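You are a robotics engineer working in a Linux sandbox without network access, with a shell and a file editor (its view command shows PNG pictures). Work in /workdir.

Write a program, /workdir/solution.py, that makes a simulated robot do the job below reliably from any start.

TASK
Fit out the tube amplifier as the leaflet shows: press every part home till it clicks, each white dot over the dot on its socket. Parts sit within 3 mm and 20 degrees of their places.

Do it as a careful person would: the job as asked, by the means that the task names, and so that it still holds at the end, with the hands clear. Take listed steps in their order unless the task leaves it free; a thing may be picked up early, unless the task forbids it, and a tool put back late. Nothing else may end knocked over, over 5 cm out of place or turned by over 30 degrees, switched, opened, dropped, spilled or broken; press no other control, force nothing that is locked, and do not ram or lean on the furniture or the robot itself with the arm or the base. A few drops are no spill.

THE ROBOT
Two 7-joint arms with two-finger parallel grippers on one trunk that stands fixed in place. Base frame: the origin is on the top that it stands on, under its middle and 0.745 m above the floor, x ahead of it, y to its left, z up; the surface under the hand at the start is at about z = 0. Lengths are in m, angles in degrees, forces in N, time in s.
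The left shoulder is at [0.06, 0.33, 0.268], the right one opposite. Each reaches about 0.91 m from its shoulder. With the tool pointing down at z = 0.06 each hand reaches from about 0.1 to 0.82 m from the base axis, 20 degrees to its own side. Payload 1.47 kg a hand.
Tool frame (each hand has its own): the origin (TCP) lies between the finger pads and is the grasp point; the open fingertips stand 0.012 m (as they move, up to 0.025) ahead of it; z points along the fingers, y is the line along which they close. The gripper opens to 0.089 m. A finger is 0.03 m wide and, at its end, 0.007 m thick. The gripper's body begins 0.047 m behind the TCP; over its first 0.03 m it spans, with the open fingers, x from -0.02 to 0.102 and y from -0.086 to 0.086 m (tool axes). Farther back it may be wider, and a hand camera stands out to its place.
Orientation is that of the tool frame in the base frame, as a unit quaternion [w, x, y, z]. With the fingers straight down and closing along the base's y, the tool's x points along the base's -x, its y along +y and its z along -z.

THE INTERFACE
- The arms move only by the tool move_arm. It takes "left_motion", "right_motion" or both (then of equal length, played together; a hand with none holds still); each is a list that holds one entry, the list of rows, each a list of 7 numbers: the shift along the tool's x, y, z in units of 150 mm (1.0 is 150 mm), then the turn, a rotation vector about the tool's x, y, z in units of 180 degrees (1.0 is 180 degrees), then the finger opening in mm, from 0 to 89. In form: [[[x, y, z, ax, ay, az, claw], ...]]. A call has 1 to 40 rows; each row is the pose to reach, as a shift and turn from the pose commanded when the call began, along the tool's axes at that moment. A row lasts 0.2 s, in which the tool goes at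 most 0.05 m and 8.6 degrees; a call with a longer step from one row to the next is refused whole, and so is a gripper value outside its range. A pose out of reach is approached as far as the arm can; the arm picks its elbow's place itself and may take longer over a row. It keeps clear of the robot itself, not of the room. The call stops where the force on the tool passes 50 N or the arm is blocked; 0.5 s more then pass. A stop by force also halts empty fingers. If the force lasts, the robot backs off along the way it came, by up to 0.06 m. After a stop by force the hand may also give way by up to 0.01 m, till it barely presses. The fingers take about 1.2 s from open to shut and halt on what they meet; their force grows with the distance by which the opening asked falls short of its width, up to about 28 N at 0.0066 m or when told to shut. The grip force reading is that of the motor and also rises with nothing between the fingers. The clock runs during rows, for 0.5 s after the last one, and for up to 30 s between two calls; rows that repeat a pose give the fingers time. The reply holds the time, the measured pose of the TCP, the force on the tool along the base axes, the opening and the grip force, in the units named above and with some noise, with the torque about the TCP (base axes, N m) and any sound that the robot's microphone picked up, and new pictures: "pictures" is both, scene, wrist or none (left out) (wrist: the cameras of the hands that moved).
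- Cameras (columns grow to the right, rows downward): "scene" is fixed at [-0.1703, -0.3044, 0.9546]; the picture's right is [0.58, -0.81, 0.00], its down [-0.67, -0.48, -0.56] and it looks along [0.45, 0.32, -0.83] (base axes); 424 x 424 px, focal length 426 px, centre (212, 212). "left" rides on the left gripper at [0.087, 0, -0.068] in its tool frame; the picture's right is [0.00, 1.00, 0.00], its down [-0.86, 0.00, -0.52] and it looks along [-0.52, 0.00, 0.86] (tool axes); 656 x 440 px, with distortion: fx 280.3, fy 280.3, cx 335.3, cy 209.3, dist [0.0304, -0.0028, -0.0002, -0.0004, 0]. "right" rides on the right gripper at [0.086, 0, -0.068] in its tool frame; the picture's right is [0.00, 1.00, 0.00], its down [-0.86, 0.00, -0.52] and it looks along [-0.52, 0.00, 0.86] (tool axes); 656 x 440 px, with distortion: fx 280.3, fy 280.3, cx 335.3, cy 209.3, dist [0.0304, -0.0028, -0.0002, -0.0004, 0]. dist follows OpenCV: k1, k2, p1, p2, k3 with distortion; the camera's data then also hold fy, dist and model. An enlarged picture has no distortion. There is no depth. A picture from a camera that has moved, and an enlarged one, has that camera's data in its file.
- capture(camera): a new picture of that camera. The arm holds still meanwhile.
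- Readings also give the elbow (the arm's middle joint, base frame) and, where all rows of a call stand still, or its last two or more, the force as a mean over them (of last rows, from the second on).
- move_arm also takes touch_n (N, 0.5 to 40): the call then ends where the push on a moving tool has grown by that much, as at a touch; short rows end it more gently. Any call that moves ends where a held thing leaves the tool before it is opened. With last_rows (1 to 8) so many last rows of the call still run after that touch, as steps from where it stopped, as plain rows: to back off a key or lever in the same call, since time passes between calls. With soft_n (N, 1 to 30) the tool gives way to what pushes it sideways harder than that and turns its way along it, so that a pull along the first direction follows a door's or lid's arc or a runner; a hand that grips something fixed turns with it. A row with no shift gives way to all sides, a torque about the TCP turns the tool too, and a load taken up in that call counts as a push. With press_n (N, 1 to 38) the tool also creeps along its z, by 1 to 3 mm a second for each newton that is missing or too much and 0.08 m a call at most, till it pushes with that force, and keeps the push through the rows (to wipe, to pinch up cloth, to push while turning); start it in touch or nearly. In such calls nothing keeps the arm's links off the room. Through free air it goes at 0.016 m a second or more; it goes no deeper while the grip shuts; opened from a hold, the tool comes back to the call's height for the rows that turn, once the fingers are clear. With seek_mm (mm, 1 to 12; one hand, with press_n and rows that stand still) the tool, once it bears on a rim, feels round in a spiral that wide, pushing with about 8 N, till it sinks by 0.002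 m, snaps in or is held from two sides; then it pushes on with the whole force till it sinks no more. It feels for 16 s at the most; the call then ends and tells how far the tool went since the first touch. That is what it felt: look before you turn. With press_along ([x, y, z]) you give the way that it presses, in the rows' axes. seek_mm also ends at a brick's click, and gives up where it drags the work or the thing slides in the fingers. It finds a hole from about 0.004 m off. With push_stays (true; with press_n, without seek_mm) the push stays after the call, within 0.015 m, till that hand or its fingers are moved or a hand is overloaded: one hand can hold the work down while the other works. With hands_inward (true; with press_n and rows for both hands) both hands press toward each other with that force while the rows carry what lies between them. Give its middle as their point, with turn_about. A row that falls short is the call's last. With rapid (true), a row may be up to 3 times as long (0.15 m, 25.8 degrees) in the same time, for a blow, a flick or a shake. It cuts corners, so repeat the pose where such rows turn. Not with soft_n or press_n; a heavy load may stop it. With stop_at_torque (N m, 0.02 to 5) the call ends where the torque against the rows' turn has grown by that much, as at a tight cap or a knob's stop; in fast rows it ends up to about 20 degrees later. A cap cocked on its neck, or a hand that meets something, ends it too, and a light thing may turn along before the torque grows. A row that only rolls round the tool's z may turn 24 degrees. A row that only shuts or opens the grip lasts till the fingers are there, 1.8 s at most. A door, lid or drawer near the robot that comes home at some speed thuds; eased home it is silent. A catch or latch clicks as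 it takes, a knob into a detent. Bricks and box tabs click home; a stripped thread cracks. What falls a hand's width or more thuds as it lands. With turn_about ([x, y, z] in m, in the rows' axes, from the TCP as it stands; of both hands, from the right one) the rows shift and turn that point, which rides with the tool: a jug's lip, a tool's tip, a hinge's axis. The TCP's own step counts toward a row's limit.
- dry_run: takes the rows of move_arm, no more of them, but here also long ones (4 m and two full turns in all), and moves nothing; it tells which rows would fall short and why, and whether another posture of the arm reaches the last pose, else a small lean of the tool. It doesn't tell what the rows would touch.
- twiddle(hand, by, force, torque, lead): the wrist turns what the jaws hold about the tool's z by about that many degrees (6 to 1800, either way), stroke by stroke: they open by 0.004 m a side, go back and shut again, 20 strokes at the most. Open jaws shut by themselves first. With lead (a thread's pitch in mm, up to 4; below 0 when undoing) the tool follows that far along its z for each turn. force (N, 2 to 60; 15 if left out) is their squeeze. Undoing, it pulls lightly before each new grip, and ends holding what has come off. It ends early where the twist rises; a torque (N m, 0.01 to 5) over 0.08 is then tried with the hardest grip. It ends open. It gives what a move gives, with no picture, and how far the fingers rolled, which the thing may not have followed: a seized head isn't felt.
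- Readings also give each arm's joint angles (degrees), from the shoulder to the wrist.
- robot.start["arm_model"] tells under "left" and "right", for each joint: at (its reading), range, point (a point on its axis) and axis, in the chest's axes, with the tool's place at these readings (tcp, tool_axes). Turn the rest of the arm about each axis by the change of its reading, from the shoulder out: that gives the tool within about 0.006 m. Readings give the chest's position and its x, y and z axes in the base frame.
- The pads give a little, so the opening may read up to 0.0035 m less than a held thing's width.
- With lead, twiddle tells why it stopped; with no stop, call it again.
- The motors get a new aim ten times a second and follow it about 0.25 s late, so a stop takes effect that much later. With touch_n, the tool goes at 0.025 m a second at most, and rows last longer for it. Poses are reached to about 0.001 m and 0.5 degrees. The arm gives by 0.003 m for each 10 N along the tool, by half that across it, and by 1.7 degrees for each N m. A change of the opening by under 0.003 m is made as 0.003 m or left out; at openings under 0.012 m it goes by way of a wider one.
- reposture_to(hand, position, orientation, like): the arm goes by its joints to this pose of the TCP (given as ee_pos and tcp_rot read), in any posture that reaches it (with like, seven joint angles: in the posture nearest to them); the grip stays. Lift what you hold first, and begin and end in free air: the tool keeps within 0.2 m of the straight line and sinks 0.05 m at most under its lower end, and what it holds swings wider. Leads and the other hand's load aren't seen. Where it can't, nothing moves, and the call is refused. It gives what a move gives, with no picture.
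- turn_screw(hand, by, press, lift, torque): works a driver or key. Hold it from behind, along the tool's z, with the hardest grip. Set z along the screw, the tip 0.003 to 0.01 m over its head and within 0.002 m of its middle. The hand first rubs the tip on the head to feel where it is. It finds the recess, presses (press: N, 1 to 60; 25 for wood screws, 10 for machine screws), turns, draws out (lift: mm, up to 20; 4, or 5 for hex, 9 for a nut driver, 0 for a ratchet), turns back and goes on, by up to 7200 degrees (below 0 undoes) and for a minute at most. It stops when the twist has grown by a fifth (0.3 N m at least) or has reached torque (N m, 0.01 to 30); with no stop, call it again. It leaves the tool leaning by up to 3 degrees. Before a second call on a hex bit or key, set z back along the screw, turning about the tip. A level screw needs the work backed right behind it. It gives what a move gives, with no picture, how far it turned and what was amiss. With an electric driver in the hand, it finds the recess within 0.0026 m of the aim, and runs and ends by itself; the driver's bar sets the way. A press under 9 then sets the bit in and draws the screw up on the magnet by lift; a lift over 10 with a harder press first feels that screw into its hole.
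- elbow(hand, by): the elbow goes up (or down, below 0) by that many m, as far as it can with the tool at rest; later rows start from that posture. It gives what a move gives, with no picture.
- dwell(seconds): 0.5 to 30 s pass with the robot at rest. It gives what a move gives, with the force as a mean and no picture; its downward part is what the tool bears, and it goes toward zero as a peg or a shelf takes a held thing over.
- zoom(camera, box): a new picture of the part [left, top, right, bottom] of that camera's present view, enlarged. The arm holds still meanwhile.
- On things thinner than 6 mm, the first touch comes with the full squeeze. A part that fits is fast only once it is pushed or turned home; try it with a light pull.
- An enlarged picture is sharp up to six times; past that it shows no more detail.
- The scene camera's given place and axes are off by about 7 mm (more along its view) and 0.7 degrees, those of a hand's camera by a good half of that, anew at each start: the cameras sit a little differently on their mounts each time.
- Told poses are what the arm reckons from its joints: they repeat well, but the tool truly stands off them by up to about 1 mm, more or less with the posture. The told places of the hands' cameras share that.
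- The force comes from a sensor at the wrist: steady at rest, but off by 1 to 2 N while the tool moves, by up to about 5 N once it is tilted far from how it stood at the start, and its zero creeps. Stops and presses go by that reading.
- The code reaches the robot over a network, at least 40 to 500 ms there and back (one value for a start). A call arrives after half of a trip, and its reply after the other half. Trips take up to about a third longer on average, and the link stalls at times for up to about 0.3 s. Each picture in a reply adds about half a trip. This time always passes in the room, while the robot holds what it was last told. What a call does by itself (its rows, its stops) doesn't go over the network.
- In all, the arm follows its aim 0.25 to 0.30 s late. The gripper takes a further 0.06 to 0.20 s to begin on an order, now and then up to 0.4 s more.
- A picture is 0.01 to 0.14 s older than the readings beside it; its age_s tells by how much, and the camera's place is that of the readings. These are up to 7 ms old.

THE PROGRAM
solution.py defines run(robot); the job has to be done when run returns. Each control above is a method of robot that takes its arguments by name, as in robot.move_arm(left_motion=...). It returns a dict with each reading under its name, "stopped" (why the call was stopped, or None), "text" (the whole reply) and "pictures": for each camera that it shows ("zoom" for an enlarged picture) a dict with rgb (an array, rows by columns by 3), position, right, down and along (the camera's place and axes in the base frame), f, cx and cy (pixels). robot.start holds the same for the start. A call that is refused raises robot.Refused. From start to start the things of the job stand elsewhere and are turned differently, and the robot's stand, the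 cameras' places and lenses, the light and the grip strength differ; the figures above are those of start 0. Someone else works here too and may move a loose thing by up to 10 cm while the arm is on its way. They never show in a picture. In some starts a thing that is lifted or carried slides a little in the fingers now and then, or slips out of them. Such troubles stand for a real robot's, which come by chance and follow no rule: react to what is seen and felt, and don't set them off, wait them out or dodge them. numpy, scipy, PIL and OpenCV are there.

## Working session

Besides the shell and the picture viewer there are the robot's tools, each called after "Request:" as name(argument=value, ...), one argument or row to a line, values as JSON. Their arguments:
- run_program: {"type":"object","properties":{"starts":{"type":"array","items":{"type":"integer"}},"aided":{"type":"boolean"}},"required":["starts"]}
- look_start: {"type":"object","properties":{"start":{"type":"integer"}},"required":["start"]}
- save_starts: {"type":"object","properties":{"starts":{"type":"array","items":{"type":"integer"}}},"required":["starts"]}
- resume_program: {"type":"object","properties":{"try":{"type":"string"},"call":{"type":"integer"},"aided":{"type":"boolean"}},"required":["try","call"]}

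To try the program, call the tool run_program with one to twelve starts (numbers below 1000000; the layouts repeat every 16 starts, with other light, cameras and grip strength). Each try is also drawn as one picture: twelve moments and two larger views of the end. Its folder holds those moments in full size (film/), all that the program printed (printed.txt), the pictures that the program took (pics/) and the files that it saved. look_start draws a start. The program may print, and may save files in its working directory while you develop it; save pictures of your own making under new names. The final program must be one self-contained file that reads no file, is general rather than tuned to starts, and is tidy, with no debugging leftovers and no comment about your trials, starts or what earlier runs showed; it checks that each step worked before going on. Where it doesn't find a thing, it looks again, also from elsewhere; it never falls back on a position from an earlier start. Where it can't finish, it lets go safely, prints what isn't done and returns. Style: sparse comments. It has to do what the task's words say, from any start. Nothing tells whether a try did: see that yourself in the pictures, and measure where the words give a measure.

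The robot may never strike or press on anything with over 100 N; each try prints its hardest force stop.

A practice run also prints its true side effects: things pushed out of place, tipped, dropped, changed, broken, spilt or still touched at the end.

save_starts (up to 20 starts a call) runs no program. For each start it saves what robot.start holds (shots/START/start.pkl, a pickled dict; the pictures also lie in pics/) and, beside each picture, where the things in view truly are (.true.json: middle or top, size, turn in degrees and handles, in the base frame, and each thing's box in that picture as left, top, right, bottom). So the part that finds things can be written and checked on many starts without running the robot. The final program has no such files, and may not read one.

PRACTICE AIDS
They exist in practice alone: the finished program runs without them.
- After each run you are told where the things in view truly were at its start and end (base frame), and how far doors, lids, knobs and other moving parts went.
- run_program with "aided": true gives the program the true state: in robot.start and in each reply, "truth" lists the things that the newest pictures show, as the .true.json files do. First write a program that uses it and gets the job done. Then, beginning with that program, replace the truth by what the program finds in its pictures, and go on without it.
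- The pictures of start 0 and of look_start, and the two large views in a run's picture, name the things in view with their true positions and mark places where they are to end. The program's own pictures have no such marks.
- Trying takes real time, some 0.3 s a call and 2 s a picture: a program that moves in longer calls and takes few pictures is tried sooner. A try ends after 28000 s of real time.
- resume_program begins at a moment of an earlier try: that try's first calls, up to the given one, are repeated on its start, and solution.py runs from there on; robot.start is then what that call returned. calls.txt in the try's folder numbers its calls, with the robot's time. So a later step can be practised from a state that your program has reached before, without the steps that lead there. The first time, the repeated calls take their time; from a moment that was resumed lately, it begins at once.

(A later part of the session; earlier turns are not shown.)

```bash
cd /workdir; cat src/c_shapes.py src/f_bench.py
```

```text
# ---------------------------------------------------------------- shapes

ROOM, BOARD, RACK, DECK, COIL, SHEET, SOCKET, FINGER = range(8)


def lathe(profile, sides=32):
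    around = np.linspace(0, 2 * np.pi, sides, endpoint=False)
    return np.array([[r * np.cos(a), r * np.sin(a), s] for s, r in profile for a in around])


class Turned:
    """A round body made of convex pieces, each a list of (height over the foot, radius) in mm."""

    def __init__(self, label, *pieces, at=(0, 0)):
        self.label, self.at = label, np.array([*at, 0.0])
        pieces = [np.array(piece, float) / 1000 for piece in pieces]
        self.meshes = [lathe(piece) + self.at for piece in pieces]
        self.profile = np.vstack(pieces)
        self.length, self.radius = self.profile.max(0)
        self.corners = self.at + list(itertools.product(*[(-self.radius, self.radius)] * 2, self.profile[[0, -1], 0]))

    def radius_at(self, s):
        return np.interp(s, *self.profile.T)

    def distance(self, points):
        s, r = points[..., 2], np.hypot(points[..., 0] - self.at[0], points[..., 1] - self.at[1])
        radial, axial = r - self.radius_at(s), np.maximum(self.profile[0, 0] - s, s - self.length)
        return np.hypot(np.maximum(radial, 0), np.maximum(axial, 0)) + np.minimum(np.maximum(radial, axial), 0)


class Box:
    def __init__(self, label, middle, half, R=np.eye(3)):
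        self.label, self.pose, self.half = label, Pose(np.array(middle, float), R), np.array(half, float)
        self.corners = self.pose.apply(np.array(list(itertools.product((-1, 1), repeat=3))) * self.half)
        self.meshes = [self.corners]

    def distance(self, points):
        d = np.abs(self.pose.local(points)) - self.half
        return np.linalg.norm(np.maximum(d, 0), axis=-1) + np.minimum(d.max(-1), 0)


class Hull:
    def __init__(self, corners):
        self.label, self.corners = ROOM, np.array(corners, float)
        self.planes = np.unique(ConvexHull(self.corners).equations.round(6), axis=0)

    def distance(self, points):
        return (points @ self.planes[:, :3].T + self.planes[:, 3]).max(-1)


class Kind(Turned):
    """A sort of part. Gripped from above, the fingertips come down to `reach`; from the side, to one of `waists`.
    Its foot starts down from the height `hover`, reaches its socket at `rim` and ends at `home`.
    It finds the mouth from `play` away, slips in under a push of `probe`, and is pushed with up to `firm` while held."""

    def __init__(self, label, name, *pieces, reach, hover=0.08, rim=0.054, home=0.046, play=0.0016, probe=4.5,
                 firm=34, waists=(), dot=None):
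        super().__init__(label, *pieces)
        self.name, self.reach, self.waists, self.dot = name, reach, waists, dot
        self.hover, self.rim, self.home, self.play, self.probe, self.firm = hover, rim, home, play, probe, firm
        self.pins = self.meshes[0][:, 2].max() if len(pieces) > 1 else 0.0
        heights = np.linspace(0, self.length, 20)
        self.surface = lathe(zip(heights, self.radius_at(heights)), 16)


RECTIFIER = Kind(8, "rectifier tube", [(0, 9.3), (10, 9.3)], [(10, 15.5), (28, 15.5)],
                 [(28, 14), (60, 19), (65, 19.4), (70, 19), (89, 12.3)], [(89, 12.3), (100, 10.5), (106, 3.5)],
                 reach=0.057, waists=(0.024, 0.016, 0.034), dot=0.0217)
POWER = Kind(9, "power tube", [(0, 9.3), (10, 9.3)], [(10, 15.5), (30, 15.5)],
             [(30, 14.2), (83, 14.2), (89, 11.7), (93, 7.2), (95, 2)],
             reach=0.060, waists=(0.024, 0.016, 0.032, 0.048), dot=0.023)
CAPACITOR = Kind(10, "capacitor", [(0, 9.3), (10, 9.3)], [(10, 15.5), (22, 16), (69.5, 16), (71, 14.5)],
                 reach=0.050, probe=10, waists=(0.028, 0.020, 0.012, 0.036), dot=0.0155)
SMALL = Kind(11, "small tube", [(0, 6.7), (8.5, 6.7)], [(8.5, 9.3), (10, 10.4), (45.5, 10.4), (53, 5.5), (57, 1)],
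             reach=0.031, home=0.0485, play=0.00095, waists=(0.012, 0.007, 0.017))
SHIELD = Kind(12, "shield", [(0, 14), (62, 14), (64, 12)], reach=0.040, hover=0.125, rim=0.056, home=0.0455,
              play=0.00065, probe=3, firm=5, waists=(0.020, 0.012, 0.004, 0.028))
KNOB = Kind(13, "knob", [(0, 12.3), (14, 12.3), (17, 10.5)], reach=0.003, rim=0.0585, home=0.0485, play=0.0007)
JEWEL = Kind(14, "pilot jewel", [(0, 9.5), (10, 9.5), (15, 7.3), (18, 4)], reach=0.003, rim=0.057, home=0.0485,
             play=0.00095)
KINDS = [RECTIFIER, POWER, CAPACITOR, SMALL, SHIELD, KNOB, JEWEL]

OCTAL = [(x, 0.008) for x in (0, 0.056, -0.056, 0.108, -0.108)] + [(0.110, -0.044), (-0.110, -0.044)]
NOVAL = [(x, -0.040) for x in (0, 0.055, -0.055)]
SHAFTS = [(x, -0.082) for x in (0, 0.055, -0.055)]
LAMP = [(0.110, -0.085)]

CHASSIS = ([Box(DECK, [0, 0, 0.021], [0.135, 0.105, 0.021])]
           + [Turned(SOCKET, [(42, 17), (54, 17)], at=at) for at in OCTAL]
           + [Turned(SOCKET, [(42, 11.3), (54, 11.3)], at=at) for at in NOVAL]
           + [Turned(SOCKET, [(42, 6.4), (45, 6.4)], [(45, 3), (58, 3)], at=at) for at in SHAFTS]
           + [Turned(SOCKET, [(42, 9), (45, 9)], [(45, 5), (54, 5)], at=at) for at in LAMP]
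           + [Box(COIL, [x, 0.072, 0.042 + high], [wide, 0.028, high])
              for x, wide, high in ((-0.091, 0.031, 0.029), (0, 0.038, 0.038), (0.091, 0.031, 0.029))])
PLANK = Box(BOARD, [0, 0, 0.005], [0.135, 0.14, 0.005])
TUBE_BOARD = [PLANK, Box(RACK, [0, 0.085, 0.016], [0.124, 0.023, 0.006]), Box(RACK, [0, 0, 0.016], [0.11, 0.023, 0.006])]
SMALL_BOARD = [PLANK, Box(RACK, [0, 0.085, 0.016], [0.105, 0.018, 0.006])]
PEDESTAL = [Turned(ROOM, [(0, 63), (11, 63), (12, 50), (130, 50), (150, 63), (600, 63)])]
MAST = [Turned(ROOM, [(0, 45), (30, 45)]), Box(ROOM, [-0.054, 0, 0.08], [0.066, 0.03, 0.08]),
        Box(ROOM, [-0.058, 0, 0.35], [0.033, 0.025, 0.35])]
LEAN = turn(X, -28)
LEAFLET = [Box(SHEET, np.array([0, -0.0965, 0]) + LEAN @ [0, 0.001, 0.15], [0.21, 0.001, 0.15], LEAN)]
LEAFLET.append(Hull([*LEAFLET[0].corners, [-0.21, 0.0965, 0], [0.21, 0.0965, 0]]))
LEAFLET_FOOT = [Box(SHEET, [0, -0.0765, 0], [0.215, 0.02, 0.002])]


def fingertip(opening):
    """How far the fingertips stand ahead of the TCP; they swing on links."""
    return np.sqrt(0.055 ** 2 - (opening / 2 - 0.009) ** 2) - 0.030


def gripper(opening):
    """Eight-cornered pieces in the tool frame: four for each finger, then body, wrist, plug and camera."""
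    def link(half, *corners):
        return np.array([[x, y, z] for x in (-half, half) for y, z in corners])

    def block(*faces):
        return np.array([[x, y, z] for z, back, front, half in faces for x in (back, front) for y in (-half, half)])

    h, t = opening / 2, fingertip(opening)
    knuckle = (0.035, -0.091) + np.array([[1.05, 0.42], [-0.42, 1.05]]) @ (h - 0.009, t + 0.030)
    finger = [link(0.015, (h, t), (h + 0.007, t), (h, t - 0.039), (h + 0.007, t - 0.039)),
              link(0.008, (h + 0.007, t - 0.008), (h + 0.0135, t - 0.008), (h + 0.007, t - 0.039), (h + 0.0135, t - 0.039)),
              link(0.014, (h + 0.003, t - 0.039), (h + 0.014, t - 0.039), (h + 0.003, t - 0.052), (h + 0.031, t - 0.052)),
              link(0.012, (h + 0.003, t - 0.052), knuckle, (0.014, -0.076), (0.047, -0.098))]
    return finger + [piece * [1, -1, 1] for piece in finger] + [
        block((-0.047, -0.022, 0.022, 0.036), (-0.1, -0.037, 0.037, 0.052)),
        block((-0.1, -0.037, 0.037, 0.052), (-0.27, -0.048, 0.048, 0.048)),
        block((-0.08, -0.056, -0.03, 0.014), (-0.12, -0.056, -0.03, 0.014)),
        block((-0.056, 0.06, 0.102, 0.023), (-0.105, 0.06, 0.102, 0.023))]


def along(foot, axis):
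    axis = unit(axis)
    return Pose(np.asarray(foot, float), frame(axis, X if abs(axis[0]) < 0.8 else Y))


def outline(meshes, pose, view, spacing=3.0):
    """Points on the silhouette of a union of convex meshes, in its own frame, with outward picture normals."""
    hulls = []
    for mesh in meshes:
        pixels = view.project(pose.apply(mesh))
        order = cv2.convexHull(pixels.astype(np.float32), clockwise=False, returnPoints=False).ravel()
        hulls.append((mesh[order], pixels[order]))
    points, normals = [], []
    for i, (corners, pixels) in enumerate(hulls):
        edges = np.roll(pixels, -1, 0) - pixels
        lengths = np.linalg.norm(edges, axis=1) + 1e-9
        ends = np.cumsum(lengths)
        marks = np.arange(spacing / 2, ends[-1], max(spacing, ends[-1] / 150))
        k = np.searchsorted(ends, marks)
        t = 1 - (ends[k] - marks) / lengths[k]
        at = pixels[k] + t[:, None] * edges[k]
        free = view.inside(at, 2)
        for j, (_, other) in enumerate(hulls):
            if j != i:
                side = np.roll(other, -1, 0) - other
                side = side / (np.linalg.norm(side, axis=1, keepdims=True) + 1e-9)
                d = at[:, None] - other
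                free &= (d[..., 0] * side[:, 1] - d[..., 1] * side[:, 0]).max(1) > 1.0
        points.append((corners[k] + t[:, None] * (np.roll(corners, -1, 0) - corners)[k])[free])
        normals.append((edges[k, ::-1] * [1, -1] / lengths[k, None])[free])
    return np.vstack(points), np.vstack(normals)


def sample(image, pixels):
    flat = pixels.reshape(-1, 2).astype(np.float32)
    pad = -len(flat) % 256
    grid = np.vstack([flat, np.zeros((pad + 256, 2), np.float32)]).reshape(-1, 256, 2)
    values = cv2.remap(image, grid, None, cv2.INTER_LINEAR, borderMode=cv2.BORDER_REPLICATE)
    return values.reshape((-1,) + image.shape[2:])[:len(flat)].reshape(pixels.shape[:-1] + image.shape[2:])


# ---------------------------------------------------------------- the bench

@dataclass(eq=False)
class Seat:
    kind: Kind
    at: tuple
    filled: bool = False
    pressed: bool = False
    clicked: bool = False
    tries: int = 0
    hand: Hand = None  # the hand that filled it
    grip: Grip = None  # and how that hand stood to the part


class Bench:
    """What is known of the table and the things on it."""

    def __init__(self, hands):
        self.stand = [Thing(PEDESTAL, Pose(hand.base)) for hand in hands] + [Thing(MAST, Pose())]
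        self.fixtures, self.loose = [], []
        order = ((RECTIFIER, OCTAL[:1]), (POWER, OCTAL[1:5]), (CAPACITOR, OCTAL[5:]), (SMALL, NOVAL), (SHIELD, NOVAL),
                 (KNOB, SHAFTS), (JEWEL, LAMP))
        self.seats = [Seat(kind, at) for kind, places in order for at in places]

    @property
    def chassis(self):
        return self.fixtures[0]

    def home(self, seat):
        """The pose of a part that is pressed home; its x, the side of the dot, faces the front."""
        return self.chassis.pose @ Pose(np.array([*seat.at, seat.kind.home]), frame(Z, -Y))

    def fitted(self):
        return [Thing([seat.kind], self.home(seat)) for seat in self.seats if seat.filled]

    def things(self):
        return self.stand + self.fixtures + self.fitted() + self.loose

    def vacant(self, kind):
        """The empty seats for that kind; a shield's only once its tube is in."""
        waiting = [seat.at for seat in self.seats if kind is SHIELD and seat.kind is SMALL and not seat.filled]
        return [seat for seat in self.seats if seat.kind is kind and not seat.filled and seat.at not in waiting]

    def unpressed(self):
        return [seat for seat in self.seats if seat.filled and not seat.pressed]

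    def on_chassis(self, part):
        return bool(self.chassis.distance(part.middle * [1, 1, 0] + Z * 0.02) < 0 and part.middle[2] > 0.045)

    def parts_in(self, views, expected=()):
        """The loose parts that the pictures bear out."""
        fitted, parts = self.fitted(), []
        found = [part for part in find_parts(views) + [replace(part) for part in expected]
                 if not any(other.distance(part.middle) < 0.004 for other in fitted)]
        found = [part if part.kind.waists else squat_lie(part, views) for part in found]
        for part in found:
            fit([part], views, (10, 8, 5))
            if sense(part, views) < 0:
                part.invert()
            self.rest(part)
            fit([part], views, (5, 3, 3))
            self.rest(part)
        for part in sorted(found, key=lambda part: -part.matched * part.support):
            if (part.support > 0.5 and part.matched > 25 and -0.006 < self.gap_under(part) < 0.015
                    and all(other.distance(part.middle) > 0.003 for other in parts + fitted)):
                parts.append(part)
        return parts

    def ground(self, points, sunk=0.0):
        """The height of what lies under each point; racks count as lower by sunk."""
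        ground = np.zeros(len(points))
        for thing in self.fixtures[:3] + self.fitted():
            for shape in thing.shapes:
                heights = thing.pose.apply(shape.corners)[:, 2]
                over = shape.distance(thing.pose.local(points * [1, 1, 0] + Z * heights.mean())) < -0.0025
                ground[over] = np.maximum(ground[over], heights.max() - sunk * (shape.label == RACK))
        return ground

    def gap_under(self, part):
        """How far the part seems to be above what could bear it. The pins of a standing tube go into a rack."""
        points = part.pose.apply(part.kind.surface)
        return (points[:, 2] - self.ground(points, part.kind.pins * (part.tilt < 1))).min()

    def rest(self, part):
        """A part that seems about upright, or about to touch down, is so, for it could not rest otherwise."""
        even = np.ptp(self.ground(part.middle + lathe([(0, part.kind.radius + 0.008)]))) == 0
        if part.tilt < (45 if even else 20):
            part.nudge(np.r_[0, 0, 0, swing(part.pose.axis, Z)])
            part.bond = RESTING
        gap = self.gap_under(part)
        if -0.009 < gap < 0.007:
            part.pose = part.pose.shifted(-Z * gap)

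    def update(self, views, spot):
        """Take in close pictures of a spot: parts that came, went or moved."""
        fresh = self.parts_in(views, [old for old in self.loose if np.linalg.norm((old.middle - spot)[:2]) < 0.15])
        for old in list(self.loose):
            twin = next((part for part in fresh if old.distance(part.middle) < 0.003), None)
            near = np.linalg.norm((old.middle - spot)[:2])
            if twin and near > 0.15 and twin.kind is old.kind:
                fresh.remove(twin)
            elif twin or near < 0.01 or likeness(old.kind, old.middle[None], old.pose.axis[None], views)[0] < -0.3:
                self.loose.remove(old)
        self.loose += fresh

    def floors(self):
        """A test for footprints: the height of the table or board under one that is level and bare, else None."""
        clutter = Clutter(self.things(), table=-1)
        corners = np.vstack([thing.pose.apply(thing.shapes[0].corners) for thing in self.fixtures])
        surely_table = ConvexHull(corners[corners[:, 2] < 0.02, :2]).equations

        def floor(points):
            for height in (2 * PLANK.half[2], 0.0):
                above, below = (clutter.distances(points * [1, 1, 0] + Z * (height + d), 0.01) for d in (0.009, -0.002))
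                borne = below.max() < 0 if height else np.max(points[:, :2] @ surely_table[:, :2].T + surely_table[:, 2]) < 0
                if borne and above.min() > 0.008:
                    return height
            return None

        return floor
```

```bash
cd /workdir; cat src/e_grips.py; cat exp/harness.py; cat exp/x.py; tail -n 3 tmp/mk1.log; tail -n 3 tmp/mk2.log
```

```text
# ---------------------------------------------------------------- grips

CROWN, WAIST, SHIFT = "crown", "waist", "shift"


@functools.lru_cache(None)
def skin(millimetres):
    """Points all over the gripper at that opening, closest on the fingertips."""
    points = []
    for piece in gripper(min(millimetres / 1000, OPEN)):
        corners, spacing = piece.reshape(2, 2, 2, 3), 0.005 if piece[:, 2].max() > 0 else 0.011
        counts = [2 + int(np.linalg.norm(np.diff(corners, axis=k), axis=-1).max() / spacing) for k in range(3)]
        grid = np.einsum("ia,jb,kc,abcd->ijkd", *[np.linspace([1, 0], [0, 1], n) for n in counts], corners)
        outer = np.ones(counts, bool)
        outer[1:-1, 1:-1, 1:-1] = False
        points.append(grid[outer])
    return np.vstack(points)


def body(opening, held=None):
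    """Points on the gripper and on what it holds, in the tool frame."""
    points = skin(round(1000 * opening))
    return points if held is None else np.vstack([points, held.pose.apply(held.kind.surface)])


def gripper_at(tool, opening):
    return Thing([Hull(piece) for piece in gripper(opening)], tool)


class Clutter:
    """Things to keep clear of, with the table under them."""

    def __init__(self, things, table=0.0):
        self.table = table
        self.shapes = [(thing.pose, shape) for thing in things for shape in thing.shapes]
        corners = [pose.apply(shape.corners) for pose, shape in self.shapes]
        self.low, self.high = (np.reshape([end(c, 0) for c in corners], (-1, 3)) for end in (np.min, np.max))

    def distances(self, points, enough):
        least = np.minimum(points[:, 2] - self.table, enough)
        low, high = self.low - enough, self.high + enough
        for i in np.nonzero(np.all((low < points.max(0)) & (high > points.min(0)), 1))[0]:
            near = np.nonzero(np.all((points > low[i]) & (points < high[i]), 1))[0]
            pose, shape = self.shapes[i]
            least[near] = np.minimum(least[near], shape.distance(pose.local(points[near])))
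        return least

    def clearance(self, points, poses, enough=0.01):
        least = enough
        for pose in poses:
            least = min(least, self.distances(pose.apply(points), enough).min())
            if least < 0:
                break
        return least


def tightness(clearance, wanted=0.004):
    return np.inf if clearance < 0.0008 else 4 * max(0.0, 1 - clearance / wanted) ** 2


def cheapest(options, surcharge, limit=np.inf):
    """Of (cost, option) pairs, the one that is cheapest with its surcharge, which is only reckoned where it matters."""
    best, choice = limit, None
    for rank, (cost, option) in enumerate(sorted(options, key=lambda pair: pair[0])):
        if cost >= best or (choice and rank > 1000):
            break
        total = cost + surcharge(option)
        if total < best:
            best, choice = total, option
    return best, choice


@dataclass
class Grip:
    """A tool pose in the part's frame. CROWN serves to press it home, WAIST to hand it over, SHIFT to lay it elsewhere."""
    cost: float
    use: str
    tool: Pose
    width: float
    opening: float

    def approach(self, part):
        tool = part @ self.tool
        return [tool.advanced(-back) for back in (0.003, 0.01, 0.02, 0.035, 0.06)]


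def with_openings(cost, use, tool, width):
    return [Grip(cost + extra, use, tool, width, width + play)
            for play, extra in ((0.016, 0), (0.01, 0.3), (0.006, 1.2)) if width + play <= OPEN]


def crown_grips(kind, yaws):
    for (short, cost), yaw in itertools.product(((0, 0), (0.003, 0.7)), yaws):
        tip = kind.reach + short
        width = 2 * kind.radius_at(np.linspace(tip, tip + 0.036, 19)).max()
        yield from with_openings(cost, CROWN, Pose(Z * (tip + fingertip(width)), pointing_down(yaw)), width)


def ranked(choices):
    return {choice: 0.2 * rank for rank, choice in enumerate(choices)}


def side_grips(kind, use, waists, pitches, rolls, asides=(0,)):
    """Grips across the part, from its +x side. Pitches lean the hand toward its top, rolls round it; all carry costs.
    Asides set the part off the middle of the pads."""
    heights = np.arange(0.0005, kind.length, 0.001)
    radii = kind.radius_at(heights)
    bites = {0.009: 0, 0.006: 0.05, 0.004: 0.25, 0.0028: 0.7, 0.001: 0.9, -0.001: 1.1}
    for waist, pitch, bite, aside in itertools.product(waists, pitches, bites, asides):
        cos, sin = level(pitch)[:2]
        across, deep = aside + cos * (heights - waist), bite + sin * (heights - waist)
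        padded = (np.abs(across) < 0.015) & (deep > 0.002)
        width = 2 * radii[padded].max(initial=0)
        hold = np.sum(np.minimum(deep / 0.005, 1)[padded & (radii > width / 2 - 0.0015)])
        if hold < 3:
            continue
        cost = waists[waist] + pitches[pitch] + bites[bite] + 40 * abs(aside) + 6 / hold + 2 * (width < 1.5 * kind.radius)
        for roll, flip in itertools.product(rolls, (1, -1)):
            edge = sin * level(roll) - cos * Z
            R = frame(-cos * level(roll) - sin * Z, flip * edge)
            tool = Pose(Z * waist + aside * edge, R).advanced(bite - fingertip(width))
            yield from with_openings(cost + rolls[roll] + 0.6 * (use == WAIST and flip < 0), use, tool, width)


def end_grips(kind):
    """Grips from end to end, for a part with no room at its sides."""
    for roll, aside, bite, flip in itertools.product((0, 15, -15, 30, -30), (0, 0.005, -0.005, 0.009, -0.009),
                                                     (0.008, 0.005), (1, -1)):
        R = frame(-level(roll), flip * level(roll + 90))
        tool = Pose(Z * kind.length / 2 + aside * R[:, 0], R).advanced(bite - fingertip(kind.length))
        yield from with_openings(3 + 0.02 * abs(roll) + 60 * abs(aside) + 0.004 / bite, SHIFT, tool, kind.length)


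@functools.lru_cache(None)
def grips_for(kind):
    """All ways to take up a part whose +x side faces up, with the corners of the fingertips and each approach."""
    def leans(cost, *angles):
        return {sign * lean: cost * lean for lean in angles for sign in (1, -1)}

    grips = list(crown_grips(kind, range(0, 360, 15)))
    if not kind.waists:
        pitches = {pitch: 3 + np.clip(30 - pitch, 0, 30) / 10 for pitch in (-45, -25, 0, 12, 22, 30, 40, 60, 75, 90)}
        rolls = leans(0.001, 0, 12, 25, 45, 68, 90, 112, 135, 158, 180)
        grips += side_grips(kind, SHIFT, {0.008: 0}, pitches, rolls, (0, 0.004, -0.004, 0.009, -0.009))
    else:
        grips += side_grips(kind, WAIST, ranked(kind.waists), leans(0.015, 0, 12, 25), leans(0.02, 0, 7, 15, 25, 38))
        waists = {waist: 3 + 15 * abs(waist - kind.length / 2) for waist in np.linspace(-0.006, kind.length + 0.002, 8)}
        grips += side_grips(kind, SHIFT, waists, leans(0.015, 0, 20, 45), leans(0.02, 0, 10, 22))
        grips += end_grips(kind)
    corners = np.array(list(itertools.product(np.linspace(-0.015, 0.015, 4), (-0.007, -1e-6, 1e-6, 0.007))))
    tips = np.array([g.tool.apply(np.c_[corners + np.sign(corners) * [0, g.opening / 2], [fingertip(g.width)] * 16])
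                     for g in grips])
    return grips, tips, np.array([grip.tool.axis for grip in grips])


def grips_beside(kind, use, giver, width):
    """Grips that stay clear of the hand that holds the part; giver is that hand's pose in the part's frame."""
    other = Clutter([gripper_at(giver, width), gripper_at(giver, width + 0.016)], table=-1)
    for quarter in range(4):
        yaw = heading(giver.R[:, 1]) + 90 * quarter
        grips = crown_grips(kind, [yaw]) if use == CROWN else side_grips(kind, WAIST, ranked(kind.waists), {0: 0}, {yaw: 0})
        cost, grip = cheapest([(g.cost, g) for g in grips],
                              lambda g: tightness(other.clearance(body(g.opening), g.approach(Pose())), 0.007))
        if grip:
            yield cost + 0.5 * (quarter % 2), grip


def best_grip(part, others, reach, caution, limit):
    """The grip with the best hold that has room, can be handed on and is in reach. Turns the part's x upward."""
    part.pose = part.pose.rolled(heading(part.pose.R[2]))
    grips, tips, ways = grips_for(part.kind)
    clutter, handovers = Clutter(others), {}
    ways = ways @ part.pose.R.T
    steep = np.nonzero(ways[:, 2] < -0.68)[0]
    tips, ways = part.pose.apply(tips[steep]), ways[steep]
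    under, beside = (clutter.distances((tips - back * ways[:, None]).reshape(-1, 3), 0.005).reshape(-1, 16).min(1)
                     for back in (0, 0.003))
    options = [(grips[i].cost + tightness(room) / 2 + 0.7 * (1 + way[2]) + 0.2 * (gap < 0.002), grips[i])
               for i, gap, room, way in zip(steep, under, beside, ways) if gap > 0.0002]

    def surcharge(grip):
        cost = reach(grip)
        if cost < np.inf:
            room = clutter.clearance(body(grip.opening), grip.approach(part.pose), 0.004 * caution)
            cost += tightness(room, 0.004 * caution) * caution / 2
        if cost < np.inf and grip.use == WAIST:
            key = tuple(np.round([grip.tool.p[2], *grip.tool.R[2]], 3))
            if key not in handovers:
                handovers[key] = min([c for c, _ in grips_beside(part.kind, CROWN, grip.tool, grip.width)] + [np.inf])
            cost += handovers[key]
        return cost

    return cheapest(options, surcharge, limit)
import pickle, time, os, traceback
np.set_printoptions(precision=1,suppress=True,linewidth=170)
START=int(os.getcwd().split('start')[-1].split('_')[0]) if 'start' in os.getcwd() else 0
NAMES=['rectifier','power','capacitor','radio','shield','knob','jewel']
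def labels(k):
    out=[]
    for l in pickle.load(open(f'/workdir/tmp/lab{k}.pkl','rb')):
        kind=KINDS[l['kind']]; ax=np.sin(np.radians(l['tilt']))*level(l['az'])+np.cos(np.radians(l['tilt']))*Z
        out.append(Thing([kind],along(np.array(l['c'])-ax*kind.length/2,ax)))
    return out
class Spy:
    def __init__(s,robot): s.r=robot; s.start=robot.start; s.Refused=robot.Refused; s.n=0; s.truth=robot.start.get('truth',[]); s.t=0; s.job=None
    def __getattr__(s,name):
        def call(**k):
            try: r=getattr(s.r,name)(**k)
            except s.Refused as e: log('   REFUSED',name,str(e)[:200],k.get('position'),np.round(k.get('like',0)),[np.degrees(h.q).round() for h in s.job.hands]); raise
            if name=='reposture_to':
                q=np.array(r[k['hand']+'_joint angles']); h=s.job.hands[k['hand']=='right']
                print(s.n,k['hand'],'dq',np.abs(q-np.degrees(h.q)).max().round(),'t',round(r['time_s']-s.t,1),'dev',np.abs(q-k['like']).max().round(),'q',q.round(),'elbow z',r[k['hand']+'_elbow'][2],'err',(np.array(r[k['hand']+'_ee_pos'])-k['position'])*1000,file=MOVES,flush=True)
            if s.t>CAP: raise TimeUp()
            s.n+=1; s.last=r['text']; s.t=r.get('time_s',s.t); s.truth=r.get('truth',s.truth)
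            h=re.search('heard:.*',r['text'])
            if h: log('   ',h.group(0))
            if r.get('stopped') and 'as much as was asked' not in r['stopped']: log('   STOPPED',r['stopped'][:200])
            return r
        return call
class TimeUp(Exception): pass
EXTRA=dict; CAP=2600; ONLY=None; SPY=None; MOVES=open('moves.txt','w'); LOG=open('log.txt','w'); PICS=open('views.pkl','wb')
def log(*a): print(f'[{SPY.n} {SPY.t:.0f}s]',*a,file=LOG,flush=True)
def true_of(kind,point):
    c=[t for t in SPY.truth if NAMES[kind.label-8] in t['name']]
    return min(c,key=lambda t:np.linalg.norm(point-t['centre'])) if c else None
def versus(tag,kind,pose):
    m=pose.apply(Z*kind.length/2); t=true_of(kind,m)
    if t: log('   ',tag,'true-est',(t['centre']-m)*1000,'tilt',t['tilt'],round(angle(pose.axis,Z)),'yaw',t['yaw'],round(wrap(heading(pose.R[:,0])+90)))
    return t
def tup(P): return (P.p.copy(),P.R.copy())
_view=Hand.capture
def view(self):
    v=_view(self); J=SPY.job; import inspect as I
    stack=[f.function for f in I.stack(0)]
    v.rec=dict(jpg=cv2.imencode('.jpg',v.rgb,[1,96,cv2.IMWRITE_JPEG_SAMPLING_FACTOR,cv2.IMWRITE_JPEG_SAMPLING_FACTOR_444])[1],hand=v.hand,f=v.f,centre=v.centre,size=v.size,opening=self.width,
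        told=tup(v.told),tool=tup(v.tool),pose=tup(v.pose),stack=stack,n=SPY.n,truth=SPY.truth,hands=[(tup(h.tool),h.width,h.held and (h.held.kind.label,tup(h.held.pose))) for h in J.hands],
        fixtures=[([CHASSIS,TUBE_BOARD,SMALL_BOARD,LEAFLET].index(t.shapes),tup(t.pose)) for t in J.bench.fixtures],loose=[(t.kind.label,tup(t.pose)) for t in J.bench.loose],done=[s.filled for s in J.bench.seats],**EXTRA())
    pickle.dump(v.rec,PICS); PICS.flush(); return v
Hand.capture=view
def show(x): return x.name if isinstance(x,(Hand,Kind)) else (x.kind.name,x.at) if isinstance(x,Seat) else (x.middle*1000).round() if isinstance(x,Thing) and x.kind else ''
def around(name,before=None,after=None,cls=Job):
    f=getattr(cls,name)
    def g(self,*a,**k):
        if before: before(self,*a)
        try: r=f(self,*a,**k)
        except Setback:
            if after: after(self,'FAIL',*a)
            raise
        if after: after(self,r,*a)
        return r
    setattr(cls,name,g)
for n in ('survey','fetch','take','set_down','pass_over','insert','thumb','pull_out','mend','coax'): around(n,lambda J,*a,n=n:log(n,*map(show,a)))
def _surveyed(J,r):
    B=J.bench; log('    found',[sum(p.kind is k for p in B.loose) for k in KINDS],'fix',[([CHASSIS,TUBE_BOARD,SMALL_BOARD,LEAFLET].index(t.shapes),round(t.support,2)) for t in B.fixtures],'trim',[(h.trim.p*1000).round(1).tolist() for h in J.hands])
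around('survey',None,_surveyed)
def _shut0(J,hand,grip,part): log('    grip',hand.name,grip.use,f'cost {grip.cost:.1f} lean {angle(hand.tool.axis,-Z):.0f} w {grip.width*1000:.1f} open {grip.opening*1000:.0f} F',hand.force); versus('before',part.kind,part.pose)
around('shut',_shut0,lambda J,r,hand,*a:log(f'    width {hand.width*1000:.1f} force',hand.force))
_refind=refind
def refind(held,views):
    r=_refind(held,views); log('    refind',(r.ends-held.ends).ravel()*1000,round(r.support,2),r.matched); return r
_dot=find_dot
def find_dot(part,views):
    r=_dot(part,views); log('    dot',round(r[0]),round(r[1])); return r
def _measured(J,r,hand,views):
    if hand.held: log('    held foot',hand.held.pose.p*1000,'tilt',np.degrees(hand.held.pose.axis[:2]),round(hand.held.support,2)); versus('held',hand.held.kind,hand.tool@hand.held.pose)
around('measure',None,_measured)
def _re0(J,fx,views):
    out=[]
    for t in fx: s=replace(t); fit([s],views,(9,5,3,3)); out.append((round(s.support,2),int(s.seen),round(1000*s.pose.gap(t.pose)[0],1)))
    if any(a<.6 and b>50 or c>1.5 for a,b,c in out): log('    recheck',out)
around('recheck',_re0)
def _push0(J,hand,seat,goal):
    J._goal=goal
    if SPY.truth: hand.capture()
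    log('    seat',hand.name,seat.at,'try',seat.tries,'tool x',round(heading(goal.R[:,0])),'chassis',round(heading(J.bench.chassis.pose.R[:,0])),'lean',round(angle(goal.axis,-Z),1)); versus('hover',seat.kind,hand.tool@hand.held.pose); J._home=seat.kind.home; J._c=J.ear.clicks
def _push1(J,r,hand,seat,goal):
    d=(hand.tool.p-goal.p)*1000; log('    pushed',seat.kind.name,r,'clicks',J.ear.clicks-J._c,'F',hand.force,'off base',d[:2],'tool',(goal.R.T@d)[:2],'z %.1f'%d[2]); versus('home',seat.kind,J.bench.home(seat))
around('push',_push0,_push1)
_caught=Job.caught
def caught(hand): r=_caught(hand); log('    caught',r); return r
Job.caught=staticmethod(caught)
def _go(h,r,goal,*a):
    if r=='FAIL': log('    short',h.name,(h.tool.p*1000).round(),'goal',(goal.p*1000).round(),'turn',round(h.tool.gap(goal)[1]),'q',[np.degrees(k.q).round() for k in SPY.job.hands],'F',h.force)
around('go',None,_go,Hand)
def _tr(J,r,h,goal,*a):
    if r=='FAIL': log('    travel',h.name,(h.tool.p*1000).round(),'goal',(goal.p*1000).round(),goal.axis,'q',np.degrees(h.q).round())
around('travel',None,_tr)
around('thumb',lambda J,seat:setattr(J,'_home',seat.kind.home),lambda J,r,seat:versus('home',seat.kind,J.bench.home(seat)))
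_bear=Hand.bear
def bear(self,goal):
    out=[]; F0=self.force; low=.005 if goal.p[2]<self.tool.p[2] else -.011
    try:
        for p in _bear(self,goal):
            e=(self.tool.p-goal.p)*1000; f=self.force-F0
            out.append(f'{e[2]+1000*(SPY.job._home-low):.1f}:{p:.0f}'+(f'/{np.hypot(*f[:2]):.0f}' if np.hypot(*f[:2])>2 else '')+(f'~{np.hypot(*e[:2]):.1f}' if np.hypot(*e[:2])>1 else '')); yield p
    finally: log('    bear',' '.join(out))
Hand.bear=bear
import builtins
def print(*a,**k):
    if 'file' in k: return builtins.print(*a,**k)
    log('**',*a)
_run=run
def run(robot):
    global SPY
    SPY=Spy(robot); J=SPY.job=Job(SPY)
    try:
        for kind in (ONLY or KINDS): J.fit_all(kind)
        J.clear_hands()
    except Exception: log(traceback.format_exc()[-1500:])
    import resource
    builtins.print('cpu',round(time.process_time()),'t',round(SPY.t),'MB',resource.getrusage(0).ru_maxrss//1000,'clicked',''.join('x' if s.clicked and s.filled else 'o' if s.filled else '.' for s in J.bench.seats))
RECS=open('moves.pkl','wb'); _arrive=Hand.arrive
def arrive(self,reply,goal):
    pickle.dump(dict(n=SPY.n,t=SPY.t,hand=self.name,goal=tup(goal),p=reply[self.name+'_ee_pos'],rot=reply[self.name+'_tcp_rot'],q=reply[self.name+'_joint angles'],F=reply[self.name+'_contact_force'],M=reply[self.name+'_moment'],w=reply[self.name+'_grip_width'],stopped=reply['stopped'],
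        held=self.held and (self.held.kind.label,tup(self.held.pose)),heard=re.findall('heard:.*',reply['text']),tag=getattr(SPY,'tag',None) if 'tag' in SPY.__dict__ else None),RECS); RECS.flush()
    return _arrive(self,reply,goal)
Hand.arrive=arrive
CAP=2900
034_start128 476 428 101 bad [ 2256.5  6312.  11070.5]
037_start144 230 230 82 bad [ 2595.5  6646.3 12244.6]
037_start145 240 239 81 bad [ 2394.   6195.2 10074.5]
```

```bash
cd /workdir; grep -n -B6 -A3 "too soon" runs/037_start148/log.txt | cut -c1-200 | head -60; echo; grep -n "\*\*" runs/037_start148/log.txt | cut -c1-160
```

```text
84-[295 456s] take left [411. 506.  25.] 
85-[301 469s]     grip left waist cost 0.6 lean 12 w 31.0 open 47 F [ 0.6  0.5 -0.2]
86-[301 469s]     before true-est [ 0.5 -0.6  0.4] tilt 91 93 yaw -177.0 1
87-[302 471s]     width 31.9 force [0.4 0.3 0. ]
88-[304 474s] pass_over left
89-[310 484s]     refind [-0.9  0.5 15.1 -0.4 -1.5 17.4] 0.46 55
90:[313 489s] ** Setback: the right hand touched the power tube too soon
91-[313 489s] pass_over left
92-[318 496s]     refind [-1.3  0.1 17.1 -1.4 -0.  16.5] 0.44 65
93:[321 501s] ** Setback: the right hand touched the power tube too soon
94-[321 501s] pass_over left
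95-[326 508s]     refind [-1.1  0.6 16.6 -0.8 -1.2 18. ] 0.57 70
96-[326 508s] ** Setback: the power tube sits askew in the fingers

90:[313 489s] ** Setback: the right hand touched the power tube too soon
93:[321 501s] ** Setback: the right hand touched the power tube too soon
96:[326 508s] ** Setback: the power tube sits askew in the fingers
267:[816 1278s] ** Setback: the shield meets something over its socket
322:[972 1524s] ** Setback: the shield slipped out of the fingers
```

```bash
cd /workdir; for s in 151 155; do grep -n "\*\*" runs/037_start$s/log.txt | cut -c1-160;  grep -c REFUSED runs/037_start$s/log.txt; done; grep REFUSED runs/037_start15[15]/log.txt | cut -c1-330 | awk 'NR%6==1' | head -14
```

```text
157:[475 738s] ** Setback: the right hand has no clear way to its goal
348:[1066 1666s] ** Setback: the fingers met something beside the knob
352:[1068 1672s] ** Setback: the left hand stopped short
368:[1088 1702s] ** Setback: the left hand has no clear way to its goal
403:[1189 1853s] ** Setback: the left hand has no clear way to its goal
441:[1298 2008s] ** Setback: the right hand has no clear way to its goal
44
158:[519 748s] ** Setback: the fingers did not close on the small tube as they should
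242:[749 1088s] ** Setback: the shield sits askew in the fingers
364:[1120 1561s] ** Setback: the left hand has no clear way to its goal
8
runs/037_start151/log.txt:[460 713s]    REFUSED reposture_to it found no way there; nothing moved [0.20587704833029621, 0.17773078808080256, 0.19813948818380314] [ 83.  11.   2. 113. -39.  59. -74.] [array([-39., -21.,  -0., 119.,  -0.,  82., 135.]), array([ 64.,   7.,  -4., 114.,  14.,  54., 112.])]
runs/037_start151/log.txt:[467 728s]    REFUSED reposture_to it found no way there; nothing moved [0.20587704833029621, 0.17773078808080256, 0.19813948818380314] [ 83.  11.   2. 113. -39.  59. -74.] [array([-39., -21.,  -0., 119.,  -0.,  82., 135.]), array([ 61.,  18.,   3.,  86., -31.,  67., -90.])]
runs/037_start151/log.txt:[473 736s]    REFUSED reposture_to it found no way there; nothing moved [0.20587704833029621, 0.17773078808080256, 0.19813948818380314] [ 83.  11.   2. 113. -39.  59. -74.] [array([-39., -21.,  -0., 119.,  -0.,  82., 135.]), array([  70.,  -48.,   -7.,  148.,  -37.,   68., -106.])]
runs/037_start151/log.txt:[1079 1690s]    REFUSED reposture_to it found no way there; nothing moved [0.17385503430194144, -0.2336239171237764, 0.30200892762259] [79. 20. -0. 79.  0. 81. 30.] [array([68., 12.,  1., 89., 14., 76., -5.]), array([  1., -10.,   1., 109.,   0.,  81., 135.])]
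runs/037_start151/log.txt:[1085 1699s]    REFUSED reposture_to it found no way there; nothing moved [0.17385503430194144, -0.2336239171237764, 0.30200892762259] [79. 20. -0. 79.  0. 81. 30.] [array([ 60., -27., -11., 128.,  -5.,  78.,   3.]), array([  1., -10.,   1., 109.,   0.,  81., 135.])]
runs/037_start151/log.txt:[1186 1849s]    REFUSED reposture_to it found no way there; nothing moved [0.17365930520452075, -0.23369920845113204, 0.3020089276225899] [  79.   20.   -0.   79.    0.   81. -163.] [array([  69.,    6.,    2.,   98.,   12.,   67., -132.]), array([   3.,   -9.,   -1.,  109.,   -0.,   81., -135.])]
runs/037_start151/log.txt:[1291 1998s]    REFUSED reposture_to it found no way there; nothing moved [0.20491357840501503, 0.2921093066004372, 0.3020089276225899] [77. 38.  0. 52. -0. 90. -3.] [array([ -23.,   -9.,    1.,  108.,   -0.,   81., -135.]), array([  61.,   16.,   -0.,   86.,   28.,   71., -131.])]
runs/037_start151/log.txt:[1297 2007s]    REFUSED reposture_to it found no way there; nothing moved [0.20491357840501503, 0.2921093066004372, 0.24200892762258996] [77. 35.  0. 66. -0. 79. -3.] [array([ -23.,   -9.,    1.,  108.,   -0.,   81., -135.]), array([ 61., -24., -11., 124.,  -4.,  80., -28.])]
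runs/037_start155/log.txt:[1117 1558s]    REFUSED reposture_to it found no way there; nothing moved [0.19623266267437217, -0.3052142344458575, 0.3020089276225901] [ 78.  42.   0.  45.  -0.  93. -14.] [array([ 60., -21.,  -9., 126.,  -3.,  75., -39.]), array([-26., -10.,  -1., 109.,   0.,  81., -90.])]
```

```bash
cd /workdir; sed -n 340,470p runs/037_start151/log.txt | grep -v REFUSED | cut -c1-190
```

```text
[1030 1619s]     hover true-est [ 0.7  0.5 -0.5] tilt 0 0 yaw 8.0 141
[1045 1634s]     heard: snap
[1045 1634s]     bear 60.0:-0 58.1:2 57.9:4/2 54.8:-0/4 51.1:-0 49.3:1/3 49.2:5/3 49.2:7 49.1:11 49.1:12 49.0:16 48.8:21/2 47.9:22
[1046 1635s]     pushed knob None clicks 1 F [-0.3 -0.3 -0.2] off base [0.6 0.3] tool [-0.7  0.3] z -0.6
[1046 1635s]     home true-est [1.  0.8 0. ] tilt 0 0 yaw 8.0 -90
[1048 1638s] fetch knob
[1058 1653s] take left [ 174. -234.   19.] 
[1066 1666s] ** Setback: the fingers met something beside the knob
[1067 1668s] fetch knob
[1068 1672s]     short left [ 174. -234.  210.] goal [ 174. -234.  204.] turn 0 q [array([  76.,   21.,    3.,   92.,   -1.,   66., -139.]), array([  1., -10.,   1., 109.,   0.,  81., 135.])
[1068 1672s]     travel left [ 174. -234.  210.] goal [343. 568. 340.] [-0. -0. -1.] q [  76.   21.    3.   92.   -1.   66. -139.]
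[1068 1672s] ** Setback: the left hand stopped short
[1068 1672s] fetch knob
[1076 1685s] take left [ 174. -234.   19.] 
[1088 1702s]     travel left [300.  88. 315.] goal [ 174. -234.   93.] [-0. -0. -1.] q [ 56. -28.  -8. 128.  -4.  79.   1.]
[1088 1702s] ** Setback: the left hand has no clear way to its goal
[1088 1702s] fetch knob
[1095 1718s]     recheck [(np.float64(0.95), 121, np.float64(2.7)), (np.float64(0.97), 319, np.float64(1.5)), (np.float64(0.0), 0, np.float64(0.0))]
[1095 1718s] take right [ 213. -349.   19.] 
[1102 1732s]     grip right shift cost 4.1 lean 15 w 24.6 open 41 F [0.4 0.4 0.5]
[1102 1732s]     before true-est [-0.4 -1.   0.5] tilt 0 0 yaw 78.0 -73
[1103 1733s]     width 24.7 force [0.6 0.5 0.7]
[1104 1735s] set_down right
[1111 1749s] fetch knob
[1119 1761s] take right [ 300. -399.   19.] 
[1125 1771s]     grip right crown cost 0.0 lean 0 w 24.6 open 41 F [0.3 0.6 0.4]
[1125 1771s]     before true-est [-0.  -1.   0.5] tilt 0 0 yaw 83.0 55
[1126 1773s]     width 23.9 force [0.4 0.6 0.5]
[1127 1775s] insert right
[1132 1786s]     recheck [(np.float64(0.84), 408, np.float64(2.2))]
[1135 1789s]     seat right (0.055, -0.082) try 1 tool x 175 chassis -90 lean 0.0
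[1135 1789s]     hover true-est [ -1.   54.5 -31.6] tilt 0 0 yaw 8.0 130
[1139 1794s]     bear 59.8:0 59.3:5/3
[1143 1798s]     bear 60.1:0 60.0:5
[1148 1802s]     bear 59.8:0 58.5:0 58.3:7/3
[1154 1808s]     bear 60.0:-0 59.6:4 58.7:4 58.6:9/3
[1171 1824s]     heard: snap
[1171 1824s]     bear 60.1:0 59.2:3 55.7:0~2.1 53.7:2/4~1.4 52.5:2/3~1.8 50.3:0~1.8 49.3:5/4~1.7 49.1:6~1.9 48.9:10~1.9 48.8:14~1.9 48.7:16~1.9 48.5:20~1.9 47.6:22~1.9 46.5:23~1.9 45.4:27/2~
[1172 1825s]     pushed knob None clicks 1 F [-2.9  1.3  0.6] off base [-1.2 -0.8] tool [ 1.2 -0.9] z -3.1
[1172 1825s]     home true-est [-0.7 54.2  0. ] tilt 0 0 yaw 8.0 -90
[1174 1828s] fetch knob
[1183 1844s]     recheck [(np.float64(0.93), 278, np.float64(2.0)), (np.float64(0.98), 296, np.float64(1.9)), (np.float64(0.0), 0, np.float64(0.0))]
[1183 1844s] take left [ 174. -234.   19.] 
[1189 1853s]     travel left [ 320. -229.  315.] goal [ 174. -234.   93.] [-0. -0. -1.] q [  62.   31.    3.   61.    0.   88. -171.]
[1189 1853s] ** Setback: the left hand has no clear way to its goal
[1189 1853s] fetch knob
[1199 1871s]     recheck [(np.float64(0.91), 290, np.float64(1.7)), (np.float64(0.99), 353, np.float64(1.5)), (np.float64(0.58), 11, np.float64(3.7))]
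[1199 1871s] take right [ 175. -232.   19.] 
[1206 1884s]     grip right shift cost 4.3 lean 30 w 24.6 open 41 F [0.3 0.7 0.4]
[1206 1884s]     before true-est [-0.5 -1.4  0.5] tilt 0 0 yaw -72.0 -177
[1207 1885s]     width 23.9 force [0.5 0.7 0.4]
[1208 1887s] set_down right
[1215 1901s] fetch knob
[1223 1912s] take right [ 300. -240.   19.] 
[1229 1923s]     grip right crown cost 0.0 lean 0 w 24.6 open 41 F [0.6 0.2 0.5]
[1229 1923s]     before true-est [ 0.1 -0.8  0.5] tilt 0 0 yaw -75.0 -70
[1230 1924s]     width 24.3 force [0.6 0.3 0.7]
[1231 1926s] insert right
[1240 1940s]     seat right (-0.055, -0.082) try 1 tool x -179 chassis -89 lean 0.1
[1240 1940s]     hover true-est [0.5 0.5 0.4] tilt 0 0 yaw 55.0 60
[1246 1947s]     bear 59.4:0 58.9:3 58.2:4 57.6:9
[1250 1950s]     bear 59.2:-0 59.1:5/2
[1255 1955s]     bear 60.0:0 57.8:0 57.7:5/2
[1259 1959s]     bear 59.3:0 59.3:5/2
[1275 1973s]     heard: snap
[1275 1973s]     bear 60.1:0 57.7:0 57.3:3 54.8:1/4 50.8:0 50.1:0 49.4:4/2 49.3:7 49.2:10 49.0:12 48.8:15 48.7:19 48.5:22 47.1:22
[1276 1974s]     pushed knob None clicks 1 F [0.  0.9 0.3] off base [-1.3 -0.7] tool [ 1.3 -0.7] z -1.4
[1276 1974s]     home true-est [-0.9 -0.4  0. ] tilt 0 0 yaw 58.0 -89
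[1278 1977s] fetch pilot jewel
[1288 1993s]     recheck [(np.float64(0.96), 241, np.float64(0.7)), (np.float64(0.0), 0, np.float64(0.0)), (np.float64(0.97), 613, np.float64(2.8))]
[1288 1993s] take right [205. 292.  19.] 
[1298 2008s]     travel right [301. -63. 323.] goal [205. 292.  93.] [ 0.  0. -1.] q [ 61. -24. -10. 124.  -4.  80. -28.]
[1298 2008s] ** Setback: the right hand has no clear way to its goal
[1298 2008s] fetch pilot jewel
[1305 2018s] take right [204. 292.  19.] 
[1313 2034s]     grip right crown cost 0.0 lean 0 w 19.0 open 35 F [0.7 0.6 0.4]
[1314 2036s]     width 18.6 force [0.7 0.6 0.6]
[1315 2037s] insert right
[1326 2056s]     seat right (0.11, -0.085) try 1 tool x 165 chassis -90 lean 0.1
[1331 2062s]     bear 57.9:-0 56.3:-0 56.2:6/2
[1336 2067s]     bear 58.0:0~1.0 57.5:3 56.2:5
[1341 2071s]     bear 57.9:-0 56.5:1 56.5:6/3
[1347 2077s]     bear 57.6:0 55.9:1 55.6:4 54.5:6/5
[1352 2081s]     bear 57.8:-0 57.0:2 56.9:7
[1358 2087s]     bear 58.0:0 57.2:3 54.7:3~2.0 54.7:9/4~1.8
[1370 2098s]     heard: snap
[1370 2098s]     bear 57.5:0 56.3:0 54.4:0 52.0:-0 50.0:0 49.4:3 49.0:6 48.7:10 48.5:12 47.3:16/2
[1371 2099s]     pushed pilot jewel None clicks 1 F [-3.4  2.1  0.5] off base [-0.6 -1. ] tool [ 0.3 -1.1] z -1.2
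```

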